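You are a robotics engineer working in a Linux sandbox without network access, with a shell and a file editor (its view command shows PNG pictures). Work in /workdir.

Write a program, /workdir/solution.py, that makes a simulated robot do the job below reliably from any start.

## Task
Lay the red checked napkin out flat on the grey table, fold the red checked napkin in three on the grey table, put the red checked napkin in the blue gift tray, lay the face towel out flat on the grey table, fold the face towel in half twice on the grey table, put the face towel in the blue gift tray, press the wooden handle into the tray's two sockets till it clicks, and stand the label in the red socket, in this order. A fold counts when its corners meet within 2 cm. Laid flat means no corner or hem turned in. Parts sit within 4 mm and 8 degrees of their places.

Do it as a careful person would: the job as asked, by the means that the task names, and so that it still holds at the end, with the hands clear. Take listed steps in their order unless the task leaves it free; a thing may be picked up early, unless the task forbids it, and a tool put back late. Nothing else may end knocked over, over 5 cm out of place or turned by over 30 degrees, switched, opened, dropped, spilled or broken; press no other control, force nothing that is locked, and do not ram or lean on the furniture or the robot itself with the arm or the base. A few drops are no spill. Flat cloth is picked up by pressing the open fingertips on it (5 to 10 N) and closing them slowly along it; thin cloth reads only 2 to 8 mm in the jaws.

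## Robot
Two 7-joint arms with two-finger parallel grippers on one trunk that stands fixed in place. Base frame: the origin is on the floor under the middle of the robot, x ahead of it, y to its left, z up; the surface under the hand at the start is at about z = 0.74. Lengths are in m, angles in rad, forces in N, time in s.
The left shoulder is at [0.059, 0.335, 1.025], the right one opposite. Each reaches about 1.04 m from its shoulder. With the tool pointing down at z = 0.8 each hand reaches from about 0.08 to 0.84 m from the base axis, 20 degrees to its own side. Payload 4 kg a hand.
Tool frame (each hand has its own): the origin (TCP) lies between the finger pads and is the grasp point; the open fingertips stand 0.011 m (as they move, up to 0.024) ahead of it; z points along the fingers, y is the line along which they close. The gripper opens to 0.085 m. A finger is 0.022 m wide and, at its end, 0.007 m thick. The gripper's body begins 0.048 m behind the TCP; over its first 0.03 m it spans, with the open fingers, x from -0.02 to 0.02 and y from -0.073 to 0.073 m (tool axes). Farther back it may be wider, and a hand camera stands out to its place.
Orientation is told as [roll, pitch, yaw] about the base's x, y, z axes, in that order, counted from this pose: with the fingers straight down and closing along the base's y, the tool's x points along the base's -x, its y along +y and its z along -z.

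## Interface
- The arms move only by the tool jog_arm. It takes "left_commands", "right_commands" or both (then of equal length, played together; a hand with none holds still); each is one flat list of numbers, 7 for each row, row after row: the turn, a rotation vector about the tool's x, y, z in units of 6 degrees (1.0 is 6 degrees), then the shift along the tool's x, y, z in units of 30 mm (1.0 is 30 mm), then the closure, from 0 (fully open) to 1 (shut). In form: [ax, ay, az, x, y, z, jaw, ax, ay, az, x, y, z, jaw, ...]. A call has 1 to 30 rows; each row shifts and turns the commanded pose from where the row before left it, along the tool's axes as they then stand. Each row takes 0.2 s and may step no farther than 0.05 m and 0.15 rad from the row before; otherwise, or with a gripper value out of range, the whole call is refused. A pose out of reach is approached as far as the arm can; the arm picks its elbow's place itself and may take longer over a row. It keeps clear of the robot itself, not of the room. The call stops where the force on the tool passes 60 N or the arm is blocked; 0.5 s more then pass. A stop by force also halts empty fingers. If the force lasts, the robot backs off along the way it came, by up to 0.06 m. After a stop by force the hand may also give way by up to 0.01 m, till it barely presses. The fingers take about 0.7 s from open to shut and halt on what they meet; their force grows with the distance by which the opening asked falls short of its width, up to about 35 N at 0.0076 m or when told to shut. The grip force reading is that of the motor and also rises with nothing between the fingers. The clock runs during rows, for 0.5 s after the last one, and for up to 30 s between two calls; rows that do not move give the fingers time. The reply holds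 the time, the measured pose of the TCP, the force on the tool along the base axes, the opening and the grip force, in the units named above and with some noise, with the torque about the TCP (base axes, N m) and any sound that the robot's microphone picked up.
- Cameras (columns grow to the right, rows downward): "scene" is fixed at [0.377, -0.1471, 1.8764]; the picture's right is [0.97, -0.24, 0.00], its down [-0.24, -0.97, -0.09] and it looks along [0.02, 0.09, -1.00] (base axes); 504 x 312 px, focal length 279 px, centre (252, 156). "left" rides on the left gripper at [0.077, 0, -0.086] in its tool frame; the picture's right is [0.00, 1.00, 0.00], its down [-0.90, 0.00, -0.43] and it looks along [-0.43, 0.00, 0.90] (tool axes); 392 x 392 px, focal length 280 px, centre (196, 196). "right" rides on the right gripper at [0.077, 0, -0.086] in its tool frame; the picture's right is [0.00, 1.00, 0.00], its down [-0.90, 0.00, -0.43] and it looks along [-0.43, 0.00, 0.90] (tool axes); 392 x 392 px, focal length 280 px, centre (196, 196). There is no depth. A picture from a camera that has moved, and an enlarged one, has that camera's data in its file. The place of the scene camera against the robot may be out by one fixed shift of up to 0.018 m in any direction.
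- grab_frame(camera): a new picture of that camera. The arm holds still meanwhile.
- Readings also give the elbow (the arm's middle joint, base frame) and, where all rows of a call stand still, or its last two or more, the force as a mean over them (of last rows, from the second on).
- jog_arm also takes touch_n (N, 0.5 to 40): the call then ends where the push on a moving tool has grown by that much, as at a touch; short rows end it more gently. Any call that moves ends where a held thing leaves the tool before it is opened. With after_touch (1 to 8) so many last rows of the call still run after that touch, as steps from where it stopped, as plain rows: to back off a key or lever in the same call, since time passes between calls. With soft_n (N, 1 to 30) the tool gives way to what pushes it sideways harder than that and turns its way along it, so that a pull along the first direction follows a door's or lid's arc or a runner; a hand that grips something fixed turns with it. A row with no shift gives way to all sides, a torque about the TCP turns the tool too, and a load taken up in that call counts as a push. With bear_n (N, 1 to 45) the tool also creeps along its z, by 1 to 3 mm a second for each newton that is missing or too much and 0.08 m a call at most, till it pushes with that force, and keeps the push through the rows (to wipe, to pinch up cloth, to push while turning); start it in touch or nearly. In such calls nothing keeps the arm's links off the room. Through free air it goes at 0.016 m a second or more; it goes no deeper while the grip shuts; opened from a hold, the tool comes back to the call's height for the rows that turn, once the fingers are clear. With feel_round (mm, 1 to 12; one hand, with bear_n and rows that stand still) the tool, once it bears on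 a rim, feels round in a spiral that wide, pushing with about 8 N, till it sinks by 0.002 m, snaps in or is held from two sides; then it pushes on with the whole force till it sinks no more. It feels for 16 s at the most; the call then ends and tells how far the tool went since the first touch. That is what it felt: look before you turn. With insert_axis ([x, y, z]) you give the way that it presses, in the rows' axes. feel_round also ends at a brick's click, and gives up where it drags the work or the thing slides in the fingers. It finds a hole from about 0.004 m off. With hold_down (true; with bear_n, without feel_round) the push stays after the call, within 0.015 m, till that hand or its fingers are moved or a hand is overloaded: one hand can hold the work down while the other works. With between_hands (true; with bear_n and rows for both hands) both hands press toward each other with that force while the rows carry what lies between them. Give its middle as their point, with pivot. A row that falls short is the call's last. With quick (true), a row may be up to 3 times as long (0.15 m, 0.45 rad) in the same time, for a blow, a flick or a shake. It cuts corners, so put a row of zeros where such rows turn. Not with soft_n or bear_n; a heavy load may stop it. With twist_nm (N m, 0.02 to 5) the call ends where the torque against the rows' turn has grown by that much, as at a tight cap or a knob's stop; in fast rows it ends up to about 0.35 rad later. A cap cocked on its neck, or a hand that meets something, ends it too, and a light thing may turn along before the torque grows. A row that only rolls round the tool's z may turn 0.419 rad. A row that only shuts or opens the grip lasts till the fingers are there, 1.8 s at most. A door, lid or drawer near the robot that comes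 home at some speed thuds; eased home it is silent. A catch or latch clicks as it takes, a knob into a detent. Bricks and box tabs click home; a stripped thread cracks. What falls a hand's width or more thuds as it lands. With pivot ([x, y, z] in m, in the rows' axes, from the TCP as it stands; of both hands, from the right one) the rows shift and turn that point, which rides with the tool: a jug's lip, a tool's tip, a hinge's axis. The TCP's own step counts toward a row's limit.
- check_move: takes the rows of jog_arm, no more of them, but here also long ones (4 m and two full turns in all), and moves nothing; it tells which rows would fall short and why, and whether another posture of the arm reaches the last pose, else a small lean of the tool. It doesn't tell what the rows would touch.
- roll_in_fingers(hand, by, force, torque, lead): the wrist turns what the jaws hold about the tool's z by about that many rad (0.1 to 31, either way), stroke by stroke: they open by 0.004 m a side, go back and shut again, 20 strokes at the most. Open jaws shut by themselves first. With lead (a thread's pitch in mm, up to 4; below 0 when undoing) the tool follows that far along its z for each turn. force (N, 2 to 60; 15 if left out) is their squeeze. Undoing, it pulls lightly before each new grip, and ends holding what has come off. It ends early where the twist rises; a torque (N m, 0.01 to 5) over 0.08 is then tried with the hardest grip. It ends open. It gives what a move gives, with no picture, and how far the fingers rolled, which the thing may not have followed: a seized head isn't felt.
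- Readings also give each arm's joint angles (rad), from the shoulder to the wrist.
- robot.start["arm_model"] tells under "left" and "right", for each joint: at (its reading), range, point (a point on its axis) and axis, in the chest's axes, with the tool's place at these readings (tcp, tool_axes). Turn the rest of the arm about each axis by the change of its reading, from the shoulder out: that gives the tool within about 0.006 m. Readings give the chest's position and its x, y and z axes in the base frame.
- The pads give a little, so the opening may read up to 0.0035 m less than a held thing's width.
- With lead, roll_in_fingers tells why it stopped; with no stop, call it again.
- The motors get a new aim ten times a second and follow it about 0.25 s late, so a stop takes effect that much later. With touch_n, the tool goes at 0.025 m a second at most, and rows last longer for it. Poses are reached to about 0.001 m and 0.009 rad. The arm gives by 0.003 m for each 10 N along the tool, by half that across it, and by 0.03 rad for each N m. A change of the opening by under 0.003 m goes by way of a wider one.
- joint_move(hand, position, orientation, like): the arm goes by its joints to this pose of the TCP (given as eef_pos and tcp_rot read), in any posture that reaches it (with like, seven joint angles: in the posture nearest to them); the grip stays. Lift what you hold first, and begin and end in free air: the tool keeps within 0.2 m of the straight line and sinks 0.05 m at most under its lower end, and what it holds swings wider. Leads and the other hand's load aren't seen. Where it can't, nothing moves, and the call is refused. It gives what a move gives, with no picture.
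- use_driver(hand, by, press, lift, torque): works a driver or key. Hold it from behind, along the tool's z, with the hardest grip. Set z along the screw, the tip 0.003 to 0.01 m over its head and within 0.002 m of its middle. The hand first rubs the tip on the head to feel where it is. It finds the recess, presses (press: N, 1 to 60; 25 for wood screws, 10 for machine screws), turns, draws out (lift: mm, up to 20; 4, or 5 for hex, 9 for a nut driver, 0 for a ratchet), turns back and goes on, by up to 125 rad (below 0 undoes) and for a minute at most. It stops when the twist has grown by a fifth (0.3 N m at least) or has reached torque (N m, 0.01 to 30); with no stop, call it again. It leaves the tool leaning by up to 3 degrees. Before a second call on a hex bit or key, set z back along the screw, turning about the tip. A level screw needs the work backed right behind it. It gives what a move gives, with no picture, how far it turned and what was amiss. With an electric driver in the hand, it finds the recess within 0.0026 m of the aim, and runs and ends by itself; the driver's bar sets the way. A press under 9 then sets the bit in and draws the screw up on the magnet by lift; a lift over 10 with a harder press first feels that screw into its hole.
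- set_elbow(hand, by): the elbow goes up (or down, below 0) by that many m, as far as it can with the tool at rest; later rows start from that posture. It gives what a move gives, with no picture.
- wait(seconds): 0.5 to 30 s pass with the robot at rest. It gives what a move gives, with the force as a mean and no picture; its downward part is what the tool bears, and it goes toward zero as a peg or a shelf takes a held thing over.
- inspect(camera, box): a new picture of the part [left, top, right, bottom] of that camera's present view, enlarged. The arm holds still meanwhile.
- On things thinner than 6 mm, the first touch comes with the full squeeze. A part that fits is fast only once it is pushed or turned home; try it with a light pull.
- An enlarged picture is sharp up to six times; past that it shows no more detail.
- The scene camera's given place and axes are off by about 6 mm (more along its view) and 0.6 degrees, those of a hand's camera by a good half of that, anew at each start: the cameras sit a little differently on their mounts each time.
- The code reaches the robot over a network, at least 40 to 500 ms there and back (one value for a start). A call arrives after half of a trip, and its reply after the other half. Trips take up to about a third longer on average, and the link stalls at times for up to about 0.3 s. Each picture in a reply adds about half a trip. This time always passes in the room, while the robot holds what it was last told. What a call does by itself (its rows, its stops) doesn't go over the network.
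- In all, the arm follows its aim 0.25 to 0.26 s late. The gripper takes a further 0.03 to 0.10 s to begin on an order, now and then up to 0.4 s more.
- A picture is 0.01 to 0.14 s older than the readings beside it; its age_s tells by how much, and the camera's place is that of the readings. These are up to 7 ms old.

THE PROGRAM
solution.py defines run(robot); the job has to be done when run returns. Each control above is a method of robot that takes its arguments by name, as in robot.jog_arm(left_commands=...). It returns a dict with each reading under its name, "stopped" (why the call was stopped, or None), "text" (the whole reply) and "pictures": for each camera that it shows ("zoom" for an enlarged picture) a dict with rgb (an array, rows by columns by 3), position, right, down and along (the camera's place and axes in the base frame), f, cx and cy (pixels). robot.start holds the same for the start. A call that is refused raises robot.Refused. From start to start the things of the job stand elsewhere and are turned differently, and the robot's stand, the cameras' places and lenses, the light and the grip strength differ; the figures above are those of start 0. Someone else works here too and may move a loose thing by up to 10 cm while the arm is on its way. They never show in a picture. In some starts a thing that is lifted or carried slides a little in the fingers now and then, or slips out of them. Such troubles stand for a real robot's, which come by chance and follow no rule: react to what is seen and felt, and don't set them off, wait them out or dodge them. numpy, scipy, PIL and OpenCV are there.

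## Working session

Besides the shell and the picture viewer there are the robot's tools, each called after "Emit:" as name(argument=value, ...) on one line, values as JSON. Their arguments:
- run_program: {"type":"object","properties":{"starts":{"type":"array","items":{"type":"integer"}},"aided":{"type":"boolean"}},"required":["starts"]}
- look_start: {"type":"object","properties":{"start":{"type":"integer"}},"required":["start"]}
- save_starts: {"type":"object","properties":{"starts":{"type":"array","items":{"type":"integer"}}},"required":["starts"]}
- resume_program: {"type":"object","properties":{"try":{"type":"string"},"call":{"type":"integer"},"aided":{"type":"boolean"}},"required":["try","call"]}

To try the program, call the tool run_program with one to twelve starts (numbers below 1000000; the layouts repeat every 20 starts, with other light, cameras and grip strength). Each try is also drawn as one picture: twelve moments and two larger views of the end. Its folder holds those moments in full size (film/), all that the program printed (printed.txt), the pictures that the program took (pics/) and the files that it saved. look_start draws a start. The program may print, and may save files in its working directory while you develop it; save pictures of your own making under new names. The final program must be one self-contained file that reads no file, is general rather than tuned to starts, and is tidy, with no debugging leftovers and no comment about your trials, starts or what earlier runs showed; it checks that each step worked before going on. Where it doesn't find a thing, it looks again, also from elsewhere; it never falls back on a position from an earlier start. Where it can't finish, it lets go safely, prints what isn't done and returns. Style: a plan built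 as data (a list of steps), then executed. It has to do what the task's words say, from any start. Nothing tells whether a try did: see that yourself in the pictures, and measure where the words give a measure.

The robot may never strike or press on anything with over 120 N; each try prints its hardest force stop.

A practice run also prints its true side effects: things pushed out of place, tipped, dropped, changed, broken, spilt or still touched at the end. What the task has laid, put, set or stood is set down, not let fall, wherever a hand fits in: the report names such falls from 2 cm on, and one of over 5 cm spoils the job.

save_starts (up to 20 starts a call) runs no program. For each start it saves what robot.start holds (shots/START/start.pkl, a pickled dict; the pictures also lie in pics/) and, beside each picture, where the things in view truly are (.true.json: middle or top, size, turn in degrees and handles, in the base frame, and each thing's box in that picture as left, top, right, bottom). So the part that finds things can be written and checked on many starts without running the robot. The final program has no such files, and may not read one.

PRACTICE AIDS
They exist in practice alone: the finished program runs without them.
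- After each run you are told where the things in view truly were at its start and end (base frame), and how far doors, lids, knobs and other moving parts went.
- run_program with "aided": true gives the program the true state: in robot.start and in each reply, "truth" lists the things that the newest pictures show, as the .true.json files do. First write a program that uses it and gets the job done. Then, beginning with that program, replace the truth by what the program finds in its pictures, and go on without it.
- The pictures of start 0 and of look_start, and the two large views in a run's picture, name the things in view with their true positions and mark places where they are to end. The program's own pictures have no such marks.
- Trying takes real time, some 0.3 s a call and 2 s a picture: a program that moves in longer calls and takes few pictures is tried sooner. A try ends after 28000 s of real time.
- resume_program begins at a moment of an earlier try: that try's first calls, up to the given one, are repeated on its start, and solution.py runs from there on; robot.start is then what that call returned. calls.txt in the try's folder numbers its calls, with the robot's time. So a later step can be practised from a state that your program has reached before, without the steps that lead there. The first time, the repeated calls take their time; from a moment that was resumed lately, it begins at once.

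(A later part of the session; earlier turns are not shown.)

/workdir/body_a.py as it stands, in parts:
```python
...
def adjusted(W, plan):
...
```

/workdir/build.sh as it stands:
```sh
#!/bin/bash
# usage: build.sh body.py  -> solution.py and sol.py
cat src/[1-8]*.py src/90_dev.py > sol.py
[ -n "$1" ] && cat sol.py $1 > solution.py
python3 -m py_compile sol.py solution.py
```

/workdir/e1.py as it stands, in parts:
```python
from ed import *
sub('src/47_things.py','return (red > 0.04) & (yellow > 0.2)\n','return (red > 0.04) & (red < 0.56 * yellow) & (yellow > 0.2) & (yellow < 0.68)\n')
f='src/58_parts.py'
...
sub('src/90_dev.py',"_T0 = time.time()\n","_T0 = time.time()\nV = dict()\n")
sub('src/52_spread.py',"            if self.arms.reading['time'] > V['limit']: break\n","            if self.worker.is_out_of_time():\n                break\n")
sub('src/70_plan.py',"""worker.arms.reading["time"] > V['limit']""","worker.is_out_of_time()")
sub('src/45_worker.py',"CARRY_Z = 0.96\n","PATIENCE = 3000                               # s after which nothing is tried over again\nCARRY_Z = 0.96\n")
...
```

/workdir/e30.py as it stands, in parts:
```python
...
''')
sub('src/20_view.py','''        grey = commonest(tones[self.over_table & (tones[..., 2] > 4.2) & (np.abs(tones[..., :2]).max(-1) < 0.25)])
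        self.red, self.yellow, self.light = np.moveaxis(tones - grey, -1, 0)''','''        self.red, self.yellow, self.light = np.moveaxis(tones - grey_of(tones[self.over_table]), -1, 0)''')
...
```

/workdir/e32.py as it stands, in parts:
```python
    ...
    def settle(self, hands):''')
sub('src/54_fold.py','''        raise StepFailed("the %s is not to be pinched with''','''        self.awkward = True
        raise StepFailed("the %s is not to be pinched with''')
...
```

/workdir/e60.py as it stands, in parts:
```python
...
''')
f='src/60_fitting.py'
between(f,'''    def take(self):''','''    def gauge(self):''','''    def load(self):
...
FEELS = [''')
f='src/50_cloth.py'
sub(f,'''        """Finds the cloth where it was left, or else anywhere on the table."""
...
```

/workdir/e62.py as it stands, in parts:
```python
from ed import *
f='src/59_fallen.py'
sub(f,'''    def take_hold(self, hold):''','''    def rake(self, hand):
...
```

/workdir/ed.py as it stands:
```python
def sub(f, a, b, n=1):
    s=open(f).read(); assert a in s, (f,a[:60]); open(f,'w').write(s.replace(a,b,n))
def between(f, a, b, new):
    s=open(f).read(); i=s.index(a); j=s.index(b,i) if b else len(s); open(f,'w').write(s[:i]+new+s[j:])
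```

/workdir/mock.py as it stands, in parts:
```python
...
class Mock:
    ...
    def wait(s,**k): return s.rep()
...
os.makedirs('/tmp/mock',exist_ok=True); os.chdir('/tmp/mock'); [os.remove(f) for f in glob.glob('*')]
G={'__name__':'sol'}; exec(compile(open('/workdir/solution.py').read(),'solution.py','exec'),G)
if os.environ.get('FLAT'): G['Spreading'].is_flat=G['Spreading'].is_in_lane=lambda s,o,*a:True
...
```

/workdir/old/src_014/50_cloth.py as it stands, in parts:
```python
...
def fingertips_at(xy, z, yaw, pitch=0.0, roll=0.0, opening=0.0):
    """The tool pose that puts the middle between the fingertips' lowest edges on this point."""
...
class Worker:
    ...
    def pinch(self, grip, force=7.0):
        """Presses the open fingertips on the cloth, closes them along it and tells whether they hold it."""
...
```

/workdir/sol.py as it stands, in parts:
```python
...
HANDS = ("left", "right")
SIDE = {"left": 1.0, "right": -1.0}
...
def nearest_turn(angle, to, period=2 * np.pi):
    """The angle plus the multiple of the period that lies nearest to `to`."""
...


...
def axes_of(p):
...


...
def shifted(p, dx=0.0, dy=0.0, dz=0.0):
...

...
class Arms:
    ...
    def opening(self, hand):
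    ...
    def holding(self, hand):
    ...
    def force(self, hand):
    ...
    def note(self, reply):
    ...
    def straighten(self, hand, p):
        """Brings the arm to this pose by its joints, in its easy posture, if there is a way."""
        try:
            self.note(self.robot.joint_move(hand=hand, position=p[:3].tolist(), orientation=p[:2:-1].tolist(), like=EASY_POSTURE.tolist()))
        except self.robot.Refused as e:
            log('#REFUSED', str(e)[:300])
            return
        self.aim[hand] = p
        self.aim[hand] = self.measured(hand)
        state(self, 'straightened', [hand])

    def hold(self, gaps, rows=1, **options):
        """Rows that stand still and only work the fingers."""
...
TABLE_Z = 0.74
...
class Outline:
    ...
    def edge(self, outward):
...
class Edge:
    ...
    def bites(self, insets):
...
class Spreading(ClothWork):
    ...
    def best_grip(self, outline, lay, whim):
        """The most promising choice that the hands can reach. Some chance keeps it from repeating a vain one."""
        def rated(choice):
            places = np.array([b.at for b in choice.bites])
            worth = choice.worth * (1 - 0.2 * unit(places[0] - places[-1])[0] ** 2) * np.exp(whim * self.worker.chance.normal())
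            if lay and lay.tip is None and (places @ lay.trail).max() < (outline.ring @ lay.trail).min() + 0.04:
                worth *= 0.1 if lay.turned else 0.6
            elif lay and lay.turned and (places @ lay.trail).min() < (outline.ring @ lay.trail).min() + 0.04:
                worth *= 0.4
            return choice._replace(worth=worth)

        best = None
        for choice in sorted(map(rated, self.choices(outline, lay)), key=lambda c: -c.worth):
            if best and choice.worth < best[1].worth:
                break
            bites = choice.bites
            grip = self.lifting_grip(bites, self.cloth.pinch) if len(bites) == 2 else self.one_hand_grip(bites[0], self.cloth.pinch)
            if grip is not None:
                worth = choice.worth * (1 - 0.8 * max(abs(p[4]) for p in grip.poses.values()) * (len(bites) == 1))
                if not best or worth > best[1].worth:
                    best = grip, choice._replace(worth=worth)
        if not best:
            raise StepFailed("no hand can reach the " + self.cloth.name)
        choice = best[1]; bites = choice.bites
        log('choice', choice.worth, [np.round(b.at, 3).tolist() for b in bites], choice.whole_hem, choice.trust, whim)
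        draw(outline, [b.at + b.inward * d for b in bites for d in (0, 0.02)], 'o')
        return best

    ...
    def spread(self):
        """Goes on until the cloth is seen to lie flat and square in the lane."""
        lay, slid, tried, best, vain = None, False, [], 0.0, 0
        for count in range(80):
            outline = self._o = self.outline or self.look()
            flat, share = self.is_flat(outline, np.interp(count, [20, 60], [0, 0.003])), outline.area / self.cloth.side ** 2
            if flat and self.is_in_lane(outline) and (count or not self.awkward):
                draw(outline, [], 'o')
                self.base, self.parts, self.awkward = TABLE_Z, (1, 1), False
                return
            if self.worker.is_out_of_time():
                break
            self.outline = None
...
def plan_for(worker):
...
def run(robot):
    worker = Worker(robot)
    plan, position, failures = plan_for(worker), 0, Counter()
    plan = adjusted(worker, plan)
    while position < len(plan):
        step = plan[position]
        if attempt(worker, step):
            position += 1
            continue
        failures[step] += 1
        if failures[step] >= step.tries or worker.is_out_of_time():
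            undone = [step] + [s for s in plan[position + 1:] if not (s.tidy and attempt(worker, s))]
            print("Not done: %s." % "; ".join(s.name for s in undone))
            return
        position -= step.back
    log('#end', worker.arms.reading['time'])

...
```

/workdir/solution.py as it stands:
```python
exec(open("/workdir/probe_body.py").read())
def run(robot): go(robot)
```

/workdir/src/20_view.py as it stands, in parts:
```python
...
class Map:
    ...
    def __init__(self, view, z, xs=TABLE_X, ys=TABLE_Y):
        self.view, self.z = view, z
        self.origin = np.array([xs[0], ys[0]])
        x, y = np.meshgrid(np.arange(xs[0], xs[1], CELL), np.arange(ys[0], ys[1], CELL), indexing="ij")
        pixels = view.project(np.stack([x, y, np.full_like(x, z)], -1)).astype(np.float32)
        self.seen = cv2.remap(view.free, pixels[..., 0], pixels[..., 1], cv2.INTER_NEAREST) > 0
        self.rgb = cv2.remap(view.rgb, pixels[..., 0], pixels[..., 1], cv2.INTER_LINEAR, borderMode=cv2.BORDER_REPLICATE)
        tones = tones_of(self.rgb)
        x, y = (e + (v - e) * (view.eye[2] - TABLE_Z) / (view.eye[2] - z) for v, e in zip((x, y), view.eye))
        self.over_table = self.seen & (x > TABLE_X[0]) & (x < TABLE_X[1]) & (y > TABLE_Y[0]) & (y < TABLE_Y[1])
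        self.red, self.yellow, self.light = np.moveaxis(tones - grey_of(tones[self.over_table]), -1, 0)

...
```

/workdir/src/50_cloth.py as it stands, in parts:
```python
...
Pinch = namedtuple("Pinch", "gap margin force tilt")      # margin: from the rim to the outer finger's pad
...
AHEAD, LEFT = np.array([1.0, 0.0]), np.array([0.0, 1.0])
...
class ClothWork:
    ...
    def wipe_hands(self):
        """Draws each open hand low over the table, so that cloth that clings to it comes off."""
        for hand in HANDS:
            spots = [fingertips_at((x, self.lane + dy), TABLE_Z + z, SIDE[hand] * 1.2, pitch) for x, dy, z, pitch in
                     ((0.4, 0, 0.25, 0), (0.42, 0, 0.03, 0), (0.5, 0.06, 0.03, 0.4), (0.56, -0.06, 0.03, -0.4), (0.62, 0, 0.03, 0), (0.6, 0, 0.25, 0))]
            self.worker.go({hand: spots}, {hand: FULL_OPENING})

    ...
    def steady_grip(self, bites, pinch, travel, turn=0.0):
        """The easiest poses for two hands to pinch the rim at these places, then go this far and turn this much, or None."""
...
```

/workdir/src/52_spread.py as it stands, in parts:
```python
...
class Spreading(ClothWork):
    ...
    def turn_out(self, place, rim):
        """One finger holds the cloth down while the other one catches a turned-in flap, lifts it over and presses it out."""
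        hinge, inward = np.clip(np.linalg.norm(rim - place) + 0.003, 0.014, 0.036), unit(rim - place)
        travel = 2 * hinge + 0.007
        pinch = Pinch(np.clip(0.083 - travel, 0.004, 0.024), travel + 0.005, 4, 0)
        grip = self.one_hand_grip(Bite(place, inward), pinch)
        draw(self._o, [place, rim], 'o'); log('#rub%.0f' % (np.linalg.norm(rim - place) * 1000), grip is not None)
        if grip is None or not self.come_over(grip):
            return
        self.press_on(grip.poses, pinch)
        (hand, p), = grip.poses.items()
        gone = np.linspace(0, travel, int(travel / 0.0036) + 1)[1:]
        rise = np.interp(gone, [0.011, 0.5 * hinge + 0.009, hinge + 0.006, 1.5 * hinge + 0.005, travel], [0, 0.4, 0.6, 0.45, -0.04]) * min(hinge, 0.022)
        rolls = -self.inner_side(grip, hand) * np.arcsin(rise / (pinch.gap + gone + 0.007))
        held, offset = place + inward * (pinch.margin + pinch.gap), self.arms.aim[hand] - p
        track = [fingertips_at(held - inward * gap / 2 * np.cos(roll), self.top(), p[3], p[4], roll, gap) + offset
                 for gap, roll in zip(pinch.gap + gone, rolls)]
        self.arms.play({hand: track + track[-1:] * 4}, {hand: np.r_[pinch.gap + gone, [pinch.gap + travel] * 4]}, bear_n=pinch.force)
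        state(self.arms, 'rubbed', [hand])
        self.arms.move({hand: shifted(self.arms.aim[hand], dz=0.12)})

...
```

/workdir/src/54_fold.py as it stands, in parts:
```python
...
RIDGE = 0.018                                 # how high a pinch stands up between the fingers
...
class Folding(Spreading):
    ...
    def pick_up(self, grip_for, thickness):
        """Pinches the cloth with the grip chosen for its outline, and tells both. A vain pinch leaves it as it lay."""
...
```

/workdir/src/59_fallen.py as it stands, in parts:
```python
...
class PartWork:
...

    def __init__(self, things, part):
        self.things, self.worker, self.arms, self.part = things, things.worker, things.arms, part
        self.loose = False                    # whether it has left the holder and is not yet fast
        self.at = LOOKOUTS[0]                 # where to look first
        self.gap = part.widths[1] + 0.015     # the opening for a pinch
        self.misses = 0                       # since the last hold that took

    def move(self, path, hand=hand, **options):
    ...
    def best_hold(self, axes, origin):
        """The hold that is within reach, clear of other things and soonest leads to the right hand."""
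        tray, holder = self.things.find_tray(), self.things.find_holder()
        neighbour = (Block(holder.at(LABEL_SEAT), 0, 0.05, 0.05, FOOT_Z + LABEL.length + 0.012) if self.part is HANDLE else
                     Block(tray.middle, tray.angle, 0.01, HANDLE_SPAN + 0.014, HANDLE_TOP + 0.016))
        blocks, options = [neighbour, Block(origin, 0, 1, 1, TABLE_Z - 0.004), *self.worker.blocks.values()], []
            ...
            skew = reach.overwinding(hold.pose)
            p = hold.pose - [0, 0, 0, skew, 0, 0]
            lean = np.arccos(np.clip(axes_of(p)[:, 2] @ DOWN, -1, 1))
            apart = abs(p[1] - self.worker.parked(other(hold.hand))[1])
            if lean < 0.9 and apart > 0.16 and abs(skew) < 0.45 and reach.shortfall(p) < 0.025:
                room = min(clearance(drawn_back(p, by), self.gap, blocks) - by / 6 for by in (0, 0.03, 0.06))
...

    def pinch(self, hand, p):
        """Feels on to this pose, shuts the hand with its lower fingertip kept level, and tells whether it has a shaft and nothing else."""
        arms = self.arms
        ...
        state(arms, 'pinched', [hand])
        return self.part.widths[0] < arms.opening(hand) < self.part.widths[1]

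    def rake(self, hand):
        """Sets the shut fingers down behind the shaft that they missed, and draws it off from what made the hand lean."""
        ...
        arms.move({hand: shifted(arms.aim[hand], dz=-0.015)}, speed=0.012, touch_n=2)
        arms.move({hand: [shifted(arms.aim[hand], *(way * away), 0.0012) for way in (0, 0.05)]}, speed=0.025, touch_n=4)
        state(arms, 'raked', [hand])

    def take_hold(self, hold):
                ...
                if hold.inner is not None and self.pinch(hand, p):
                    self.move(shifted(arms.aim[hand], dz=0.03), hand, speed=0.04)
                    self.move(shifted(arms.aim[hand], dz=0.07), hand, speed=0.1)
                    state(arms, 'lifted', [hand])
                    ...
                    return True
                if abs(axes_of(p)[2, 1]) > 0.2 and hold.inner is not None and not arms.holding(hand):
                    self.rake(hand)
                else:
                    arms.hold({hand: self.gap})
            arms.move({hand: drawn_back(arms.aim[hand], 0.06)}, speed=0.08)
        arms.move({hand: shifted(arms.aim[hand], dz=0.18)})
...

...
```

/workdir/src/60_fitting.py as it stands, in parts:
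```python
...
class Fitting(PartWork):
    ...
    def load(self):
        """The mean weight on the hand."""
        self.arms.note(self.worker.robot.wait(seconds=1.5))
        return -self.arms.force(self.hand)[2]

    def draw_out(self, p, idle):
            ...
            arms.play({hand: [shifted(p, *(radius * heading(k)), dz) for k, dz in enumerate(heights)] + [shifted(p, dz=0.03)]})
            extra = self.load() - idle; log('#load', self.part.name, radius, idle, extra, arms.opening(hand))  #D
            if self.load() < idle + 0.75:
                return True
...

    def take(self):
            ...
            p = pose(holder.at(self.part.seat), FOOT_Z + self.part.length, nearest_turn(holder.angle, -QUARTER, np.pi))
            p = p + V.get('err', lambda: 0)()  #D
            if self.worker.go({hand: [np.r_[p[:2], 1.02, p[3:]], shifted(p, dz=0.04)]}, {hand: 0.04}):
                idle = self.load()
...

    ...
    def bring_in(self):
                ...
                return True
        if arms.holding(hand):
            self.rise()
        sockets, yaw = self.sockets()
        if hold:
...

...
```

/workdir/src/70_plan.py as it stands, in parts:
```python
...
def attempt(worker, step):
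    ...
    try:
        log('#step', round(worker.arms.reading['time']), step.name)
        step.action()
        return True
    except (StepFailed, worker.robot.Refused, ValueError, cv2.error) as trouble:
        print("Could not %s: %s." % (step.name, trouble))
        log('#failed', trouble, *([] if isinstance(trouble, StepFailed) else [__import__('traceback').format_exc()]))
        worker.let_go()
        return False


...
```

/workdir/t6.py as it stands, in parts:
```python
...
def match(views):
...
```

```bash
cd /workdir && cat > e63.py <<'E'
from ed import *
f='src/60_fitting.py'
sub(f,'''        self.arms.note(self.worker.robot.wait(seconds=1.5))
        return -self.arms.force(self.hand)[2]
''','''        return -self.arms.note(self.worker.robot.wait(seconds=2))[self.hand + "_mean force"][2]
''')
sub(f,'''            extra = self.load() - idle; log('#load', self.part.name, radius, idle, extra, arms.opening(hand))  #D
            if self.load() < idle + 0.75:''','''            if self.load() < idle + 0.7 * len(self.part.tips):''')
sub(f,'''            p = p + V.get('err', lambda: 0)()  #D
''','')
f='src/59_fallen.py'
sub(f,'''            p = hold.pose - [0, 0, 0, skew, 0, 0]
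''','''            p = hold.pose - [0, 0, 0, skew, 0, 0]
            if hold.inner is not None:        # only plumb fingers reach well down round a shaft that lies flat
                p[4:] *= np.abs(p[4:]) > 0.17
''')
sub(f,'''        return self.part.widths[0] < arms.opening(hand) < self.part.widths[1]
''','''        if not self.part.widths[0] < arms.opening(hand) < self.part.widths[1]:
            if slope > 0.2 and not arms.holding(hand):
                self.rake(hand)
            return False
        arms.move({hand: shifted(arms.aim[hand], dz=0.03)}, speed=0.04)
        return arms.holding(hand)
''')
sub(f,'''and tells whether it has a shaft and nothing else."""''','''and tells whether it lifts a shaft and nothing else."""''')
sub(f,'''                    self.move(shifted(arms.aim[hand], dz=0.03), hand, speed=0.04)
''','')
sub(f,'''                if abs(axes_of(p)[2, 1]) > 0.2 and hold.inner is not None and not arms.holding(hand):
                    self.rake(hand)
                else:
                    arms.hold({hand: self.gap})
''','''                if arms.holding(hand):
                    arms.hold({hand: self.gap})
''')
sub(f,'''*(way * away), 0.0012) for way in (0, 0.05)]}''','''*(way * away), 0.0003) for way in (0, 0.04)]}''')
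E
python3 e63.py && cat > tidy.py <<'E'
"""Builds the final solution.py from src/ without the development helpers."""
import re,glob,ast,sys
s=''.join(open(f).read() for f in sorted(glob.glob('/workdir/src/[1-8]*.py')))
DEV=r'(log|state|draw|keep_view|true_corners|compare|record)\('
out=[]
for l in s.split('\n'):
    t=l.strip()
    if t.endswith('#D') or re.match(DEV,t) or re.match(r'(if|for) .*: '+DEV,t) or t.startswith('choice = best[1]; bites') or t.startswith('plan = adjusted('): continue
    l=re.sub(r'; '+DEV+r'.*$','',l)
    out.append(l.replace(' = self._o = ',' = ').replace('Refused as e:','Refused:'))
s=open('/workdir/src/00_doc.txt').read()+'\n'.join(out).rstrip()+'\n'
assert not re.search(r'(?<![\w.])'+DEV,s) and '_N' not in re.findall(r'\b_N\b',s) and 'self._o' not in s
tree=ast.parse(s)
names=[n.id for n in ast.walk(tree) if isinstance(n,ast.Name)]+[n.attr for n in ast.walk(tree) if isinstance(n,ast.Attribute)]
defs=[n.name for n in ast.walk(tree) if isinstance(n,(ast.FunctionDef,ast.ClassDef))]
print('unused defs',[d for d in defs if d not in names and d not in('run','__init__')])
print('single names',sorted(n for n in set(n.id for n in ast.walk(tree) if isinstance(n,ast.Name) and isinstance(n.ctx,ast.Store)) if names.count(n)==1))
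loads={n.attr for n in ast.walk(tree) if isinstance(n,ast.Attribute) and isinstance(n.ctx,ast.Load)}
print('unread attrs',{n.attr for n in ast.walk(tree) if isinstance(n,ast.Attribute) and isinstance(n.ctx,ast.Store)}-loads)
import builtins,symtable
top=symtable.symtable(s,'s','exec'); G={x.get_name() for x in top.get_symbols() if x.is_assigned() or x.is_imported() or x.is_namespace()}
def walk(t):
    for x in t.get_symbols():
        if x.is_global() and x.is_referenced() and x.get_name() not in G and not hasattr(builtins,x.get_name()): print('UNDEFINED',t.get_name(),x.get_name())
    for c in t.get_children(): walk(c)
walk(top)
for fn in ast.walk(tree):
    if isinstance(fn,ast.FunctionDef):
        st={n.id for n in ast.walk(fn) if isinstance(n,ast.Name) and isinstance(n.ctx,ast.Store)}|{a.arg for a in fn.args.args}; ld={n.id for n in ast.walk(fn) if isinstance(n,ast.Name) and isinstance(n.ctx,ast.Load)}
        if st-ld-{'_','self'}: print('unused local',fn.name,st-ld-{'_','self'})
print('lines',s.count('\n'),'long',[(i+1,len(l)) for i,l in enumerate(s.split('\n')) if len(l)>150],'semicolons',[i+1 for i,l in enumerate(s.split('\n')) if re.search(r'\); ',l)])
open('/workdir/solution.py','w').write(s)
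E
cat > src/00_doc.txt <<'E'
"""Packs the gift tray: spreads, folds and stows the napkin and the face towel, then fits the handle and the label.

Everything is found in the pictures of the hand cameras, which are calibrated first. The job is the list of steps in
plan_for(); each step looks or feels whether it worked, and run() repeats it, or goes back, where it did not.
"""
E
python3 tidy.py; cat src/25_calibrate.py; sed -n '/^class PartWork/,/^WRIGGLES/p' solution.py | sed -n '58,150p'
```

```text
unused defs []
single names []
unread attrs {'z'}
UNDEFINED top self
lines 2181 long [(922, 151), (1025, 156), (1089, 151), (1417, 152), (1572, 153)] semicolons [4]
# -------------------------------------------------------- camera calibration

def landmarks(view):
    large = cv2.resize(view.rgb, None, fx=2, fy=2, interpolation=cv2.INTER_CUBIC).clip(0, 255).astype(np.uint8)
    mask = cv2.resize(cv2.erode(view.free, np.ones((13, 13), np.uint8)), large.shape[1::-1], interpolation=cv2.INTER_NEAREST)
    finder = cv2.SIFT_create(900, contrastThreshold=0.02, edgeThreshold=5, enable_precise_upscale=True)
    keys, marks = finder.detectAndCompute(cv2.cvtColor(large, cv2.COLOR_RGB2GRAY), mask)
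    if len(keys) < 2:
        return np.zeros((0, 2)), np.zeros((0, 128), np.float32)
    return (np.array([k.pt for k in keys]) - 0.5) / 2, marks


def triangulated(eyes, rays, weights):
    """For each bundle of rays, the point nearest to them all, and how far each ray passes it by."""
    rays = rays / np.linalg.norm(rays, axis=-1, keepdims=True)
    across = np.eye(3) - rays[..., :, None] * rays[..., None, :]
    weighted = across * weights[..., None, None]
    points = np.linalg.solve(weighted.sum(-3) + 1e-9 * np.eye(3), (weighted @ eyes[..., None]).sum(-3))
    return points[..., 0], (across @ (points[..., None, :, :] - eyes[..., None]))[..., 0]


def tracks_through(views, found, slack):
    """Pixels of the landmarks that show in three views or more, NaN where a view lacks them."""
    tracks = []
    for a, (pixels_a, marks_a) in enumerate(found):
        track = np.full((len(pixels_a), len(views), 2), np.nan)
        track[:, a] = pixels_a
        for b, (pixels_b, marks_b) in enumerate(found):
            if a == b or not len(pixels_a) or not len(pixels_b):
                continue
            rays = views[a].ray(pixels_a)
            low, high = (views[b].project(views[a].eye + rays * (z - views[a].eye[2]) / rays[:, 2:])[:, None]
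                         for z in (TABLE_Z, TABLE_Z + 0.07))
            share = np.clip(((pixels_b - low) * (high - low)).sum(-1) / (((high - low) ** 2).sum(-1) + 1e-9), 0, 1)
            unlike = np.sqrt(np.abs((marks_a ** 2).sum(1)[:, None] + (marks_b ** 2).sum(1) - 2 * marks_a @ marks_b.T))
            unlike[np.linalg.norm(pixels_b - low - share[..., None] * (high - low), axis=-1) > slack] = 1e4
            best = unlike.argmin(1)
            rivals = np.where(np.linalg.norm(pixels_b - pixels_b[best, None], axis=-1) > 2, unlike, 1e4).min(1)
            sure = unlike.min(1) < np.minimum(240, 0.75 * rivals)
            track[sure, b] = pixels_b[best[sure]]
        tracks.append(track[np.isfinite(track[..., 0]).sum(1) >= 3])
    return np.concatenate(tracks)


def mount_error(views):
    """How a hand's camera sits on its mount (shift, then turn, in its own axes), or None if the views don't tell."""
    found = [landmarks(v) for v in views]
    error = np.zeros(6)
    for slack, scales in ((18, (0.006, 0.003, 0.0015, 0.0008)), (2.5, (0.0008, 0.0005, 0.0004, 0.0004))):
        tracks = tracks_through([v.remounted(error) for v in views], found, slack)
        if len(tracks) < 40:
            return None
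        seen = np.isfinite(tracks[..., 0]) * 1.0
        weights = seen

        def misses(error):
            moved = [v.remounted(error) for v in views]
            rays = np.stack([v.ray(np.nan_to_num(tracks[:, k])) for k, v in enumerate(moved)], 1)
            return triangulated(np.array([v.eye for v in moved]), rays, weights)[1]

        for scale in np.repeat(scales, 2):
            weights = seen / (1 + (misses(error) ** 2).sum(-1) / scale ** 2) ** 2
            error = optimize.least_squares(lambda e: np.r_[(misses(e) * np.sqrt(weights)[..., None]).ravel(), 0.1 * e],
                                           error, x_scale=0.003, max_nfev=3).x
    log('calib', len(tracks), ((weights > 0.3).sum(1) >= 3).sum(), error * 1000)
    return error if ((weights > 0.3).sum(1) >= 3).sum() >= 30 else None


        """Yields the ways to take hold: by the head, or by a pinch of a shaft, which the left hand may offer to the right."""
        def placed(hand, inner, axes, origin):
            return pose_of(axes @ inner[0], origin + axes @ inner[1], SIDE[hand] * 2.4)

        takeover, reach = self.takeover(), self.arms.reach["left"]
        if len(self.part.rolls) > 1:          # one of the pinches round a stick is to close level
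            axes = axes @ Rotation.from_euler("z", nearest_turn(bearing(axes[2]), 0, np.diff(self.part.rolls)[0])).as_matrix()
        for flip in (1, -1):
            yield Hold(self.hand, pose_of(axes * [flip, flip, 1], origin, -2.4), None, 0.0, None)
            for hand, (x, z, angle), roll, tilt in itertools.product(HANDS, self.part.holds, self.part.rolls, np.arange(-2, 3) * 0.39):
                along, slant = flip * np.array([np.sin(angle), 0, np.cos(angle)]), abs(tilt) + abs(roll) / 2
                tool = np.column_stack([along, np.cross([0, 1, 0], along), [0, 1, 0]]) @ Rotation.from_euler("XY", [roll, tilt]).as_matrix()
                inner = tool, np.array([x, 0, z]) - 0.021 * tool[:, 2]
                offer = placed(hand, inner, axes_of(takeover), takeover[:3])
                apt = (hand == "left" and self.at[1] > self.worker.lane - 0.1 and slant == 0 and z == self.part.holds[0][1]
                       and reach.can_wind(offer) and reach.shortfall(offer) <= 0 and hands_apart(offer, takeover, self.gap) > -0.02)
                yield Hold(hand, placed(hand, inner, axes, origin), inner, slant, offer if apt else None)

    def best_hold(self, axes, origin):
        """The hold that is within reach, clear of other things and soonest leads to the right hand."""
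        tray, holder = self.things.find_tray(), self.things.find_holder()
        neighbour = (Block(holder.at(LABEL_SEAT), 0, 0.05, 0.05, FOOT_Z + LABEL.length + 0.012) if self.part is HANDLE else
                     Block(tray.middle, tray.angle, 0.01, HANDLE_SPAN + 0.014, HANDLE_TOP + 0.016))
        blocks, options = [neighbour, Block(origin, 0, 1, 1, TABLE_Z - 0.004), *self.worker.blocks.values()], []
        for hold in self.holds(axes, origin):
            reach = self.arms.reach[hold.hand]
            skew = reach.overwinding(hold.pose)
            p = hold.pose - [0, 0, 0, skew, 0, 0]
            if hold.inner is not None:        # only plumb fingers reach well down round a shaft that lies flat
                p[4:] *= np.abs(p[4:]) > 0.17
            lean = np.arccos(np.clip(axes_of(p)[:, 2] @ DOWN, -1, 1))
            apart = abs(p[1] - self.worker.parked(other(hold.hand))[1])
            if lean < 0.9 and apart > 0.16 and abs(skew) < 0.45 and reach.shortfall(p) < 0.025:
                room = min(clearance(drawn_back(p, by), self.gap, blocks) - by / 6 for by in (0, 0.03, 0.06))
                cost = (lean + 0.5 * hold.slant + 0.6 * (hold.offer is None) + 20 * max(reach.shortfall(p), 0) + 80 * max(0.008 - room, 0)
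                        + 0.05 * abs(p[3]) + 1.5 * abs(skew) + 2.5 * abs(axes_of(p)[2, 1]))
                if room > -0.008:
                    options.append((cost + min(0.05 + 0.08 * self.misses, 0.3) * self.worker.chance.normal(), hold._replace(pose=p)))
        if not options:
            raise StepFailed("no hand can get at the " + self.part.name)
        return min(options, key=lambda o: o[0])[1]

    def pinch(self, hand, p):
        """Feels on to this pose, shuts the hand with its lower fingertip kept level, and tells whether it lifts a shaft and nothing else."""
        arms = self.arms
        arms.move({hand: drawn_back(p, -0.005)}, speed=0.012, touch_n=2)
        gaps, slope = np.r_[np.linspace(self.gap, 0, 6)[1:], 0], abs(axes_of(p)[2, 1])
        level = [shifted(drawn_back(arms.aim[hand], tip_reach(gap) - tip_reach(self.gap)), dz=(gap - self.gap) / 2 * slope - 0.0004) for gap in gaps]
        arms.play({hand: level}, {hand: gaps})
        if not self.part.widths[0] < arms.opening(hand) < self.part.widths[1]:
            if slope > 0.2 and not arms.holding(hand):
                self.rake(hand)
            return False
        arms.move({hand: shifted(arms.aim[hand], dz=0.03)}, speed=0.04)
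        return arms.holding(hand)

    def rake(self, hand):
        """Sets the shut fingers down behind the shaft that they missed, and draws it off from what made the hand lean."""
        arms, p = self.arms, self.arms.aim[hand]
        closing = axes_of(p)[:, 1]
        away = -np.sign(closing[2]) * unit(closing[:2])
        arms.move({hand: [shifted(p, dz=0.009), shifted(p, *(-0.013 * away), 0.009)]}, speed=0.04)
        arms.move({hand: shifted(arms.aim[hand], dz=-0.015)}, speed=0.012, touch_n=2)
        arms.move({hand: [shifted(arms.aim[hand], *(way * away), 0.0003) for way in (0, 0.04)]}, speed=0.025, touch_n=4)

    def take_hold(self, hold):
        """Takes this hold and, unless it is that of the head, lifts the part; tells whether the hand has it."""
        arms, hand, p = self.arms, hold.hand, hold.pose
        before = drawn_back(p, 0.06)
        if self.worker.go({hand: [np.r_[before[:2], 1.04, p[3:]], before]}, {hand: self.gap}):
            if not arms.move({hand: drawn_back(p, 0.015)}, speed=0.025, touch_n=3)["stopped"]:
                if hold.inner is None and self.shut_on_head(p) and arms.opening(hand) < self.part.widths[1]:
                    return True
                if hold.inner is not None and self.pinch(hand, p):
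                    self.move(shifted(arms.aim[hand], dz=0.07), hand, speed=0.1)
                    self.misses = 0
                    return True
                if arms.holding(hand):
                    arms.hold({hand: self.gap})
            arms.move({hand: drawn_back(arms.aim[hand], 0.06)}, speed=0.08)
        arms.move({hand: shifted(arms.aim[hand], dz=0.18)})
        self.misses += 1
        return False

    def lay_down(self, hold):
        """Lays the pinched part flat in the lane, with its head toward the robot as far as the wrist allows."""
        arms, hand = self.arms, hold.hand
        poses = []
        for way in (0, -0.6, 0.6, -1.2):
            axes = np.column_stack([np.r_[heading(way - QUARTER), 0], DOWN, np.r_[heading(way), 0]])
            origin = np.r_[0.44, self.worker.lane, TABLE_Z] - axes[:, 2] * self.part.length / 2
            p = pose_of(axes @ hold.inner[0], origin + axes @ hold.inner[1], SIDE[hand] * 2.4)
            poses.append(fingertips_at(tips_of(p), TABLE_Z, p[3], *np.clip(p[4:], -0.6, 0.6)))
```

```bash
cd /workdir && cat > e64.py <<'E'
from ed import *
sub('src/20_view.py','self.view, self.z = view, z','self.view = view')
f='src/70_plan.py'
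sub(f,'''        step.action()
        return True
    except (StepFailed, worker.robot.Refused, ValueError, cv2.error) as trouble:
        print("Could not %s: %s." % (step.name, trouble))
''','''        step.action()
        print("%.0f s, done: %s." % (worker.arms.reading["time"], step.name))
        return True
    except (StepFailed, worker.robot.Refused, ValueError, IndexError, cv2.error) as trouble:
        print("%.0f s, could not %s: %s." % (worker.arms.reading["time"], step.name, trouble))
''')
E
python3 e64.py && python3 tidy.py && for n in 922 1025 1089 1417 1572; do sed -n ${n}p solution.py; done
```

```text
unused defs []
single names []
unread attrs set()
UNDEFINED top self
lines 2182 long [(922, 151), (1025, 156), (1089, 151), (1417, 152), (1572, 153)] semicolons [4]
                tray.angle = nearest_turn(tray.angle, self.tray.angle, np.pi) if self.tray else nearest_turn(tray.angle + np.pi * np.argmax(counts), 0)
            strays = [(mat, middle, angle) for mat, middle, angle in strays if np.linalg.norm(mat.middle - middle) > 0.025 or abs(mat.angle - angle) > 0.25]
                     ((0.4, 0, 0.25, 0), (0.42, 0, 0.03, 0), (0.5, 0.06, 0.03, 0.4), (0.56, -0.06, 0.03, -0.4), (0.62, 0, 0.03, 0), (0.6, 0, 0.25, 0))]
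        rise = np.interp(gone, [0.011, 0.5 * hinge + 0.009, hinge + 0.006, 1.5 * hinge + 0.005, travel], [0, 0.4, 0.6, 0.45, -0.04]) * min(hinge, 0.022)
        outline, grip = self.pick_up(lambda o: self.steady_grip(o.edge(AHEAD).bites(0.014), Pinch(2 * RIDGE, drop, 7, 0), -0.07 * AHEAD), self.cloth.wad)
```

```bash
cd /workdir && cat > e65.py <<'E'
from ed import *
sub('src/47_things.py','''                tray.angle = nearest_turn(tray.angle, self.tray.angle, np.pi) if self.tray else nearest_turn(tray.angle + np.pi * np.argmax(counts), 0)
''','''                expected = self.tray.angle if self.tray else nearest_turn(tray.angle + np.pi * np.argmax(counts), 0)
                tray.angle = nearest_turn(tray.angle, expected, np.pi)
''')
sub('src/47_things.py','''in strays if np.linalg.norm''','''in strays
                      if np.linalg.norm''')
sub('src/50_cloth.py','''        for hand in HANDS:
            spots = [fingertips_at((x, self.lane + dy), TABLE_Z + z, SIDE[hand] * 1.2, pitch) for x, dy, z, pitch in
                     ((0.4, 0, 0.25, 0), (0.42, 0, 0.03, 0), (0.5, 0.06, 0.03, 0.4), (0.56, -0.06, 0.03, -0.4), (0.62, 0, 0.03, 0), (0.6, 0, 0.25, 0))]
''','''        way = (0.4, 0, 0.25, 0), (0.42, 0, 0.03, 0), (0.5, 0.06, 0.03, 0.4), (0.56, -0.06, 0.03, -0.4), (0.62, 0, 0.03, 0), (0.6, 0, 0.25, 0)
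        for hand in HANDS:
            spots = [fingertips_at((x, self.lane + dy), TABLE_Z + z, SIDE[hand] * 1.2, pitch) for x, dy, z, pitch in way]
''')
sub('src/52_spread.py','''[0, 0.4, 0.6, 0.45, -0.04]) * min(hinge, 0.022)''','''[0, 0.4, 0.6, 0.45, -0.04])''')
sub('src/52_spread.py','''np.arcsin(rise / (pinch.gap''','''np.arcsin(rise * min(hinge, 0.022) / (pinch.gap''')
sub('src/54_fold.py','''        outline, grip = self.pick_up(lambda o: self.steady_grip(o.edge(AHEAD).bites(0.014), Pinch(2 * RIDGE, drop, 7, 0), -0.07 * AHEAD), self.cloth.wad)
''','''        pinch = Pinch(2 * RIDGE, drop, 7, 0)
        outline, grip = self.pick_up(lambda o: self.steady_grip(o.edge(AHEAD).bites(0.014), pinch, -0.07 * AHEAD), self.cloth.wad)
''')
E
python3 e65.py && python3 tidy.py && ./build.sh && cp -r src old/src_037 && cp solution.py old/solution_037.py && timeout 200 python3 mock.py 0 runs/027_start0/v002.pkl | tail -8
```

```text
unused defs []
single names []
unread attrs set()
UNDEFINED top self
lines 2185 long [] semicolons [4]
0 s, done: calibrate the right camera.
0 s, done: survey the table.
0 s, could not slide the holder out of the way: the holder is nowhere to be seen.
0 s, could not slide the holder out of the way: the holder is nowhere to be seen.
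0 s, done: slide the holder back to its place.
0 s, done: slide the mats back to their places.
0 s, done: take the hands clear.
Not done: slide the holder out of the way; lay the red checked napkin out flat; fold the red checked napkin in three; put the red checked napkin in the tray; lay the face towel out flat; fold the face towel in half; fold the face towel in half again; put the face towel in the tray; slide the holder within reach; press the wooden handle into the tray's sockets; stand the label in the red socket.
```

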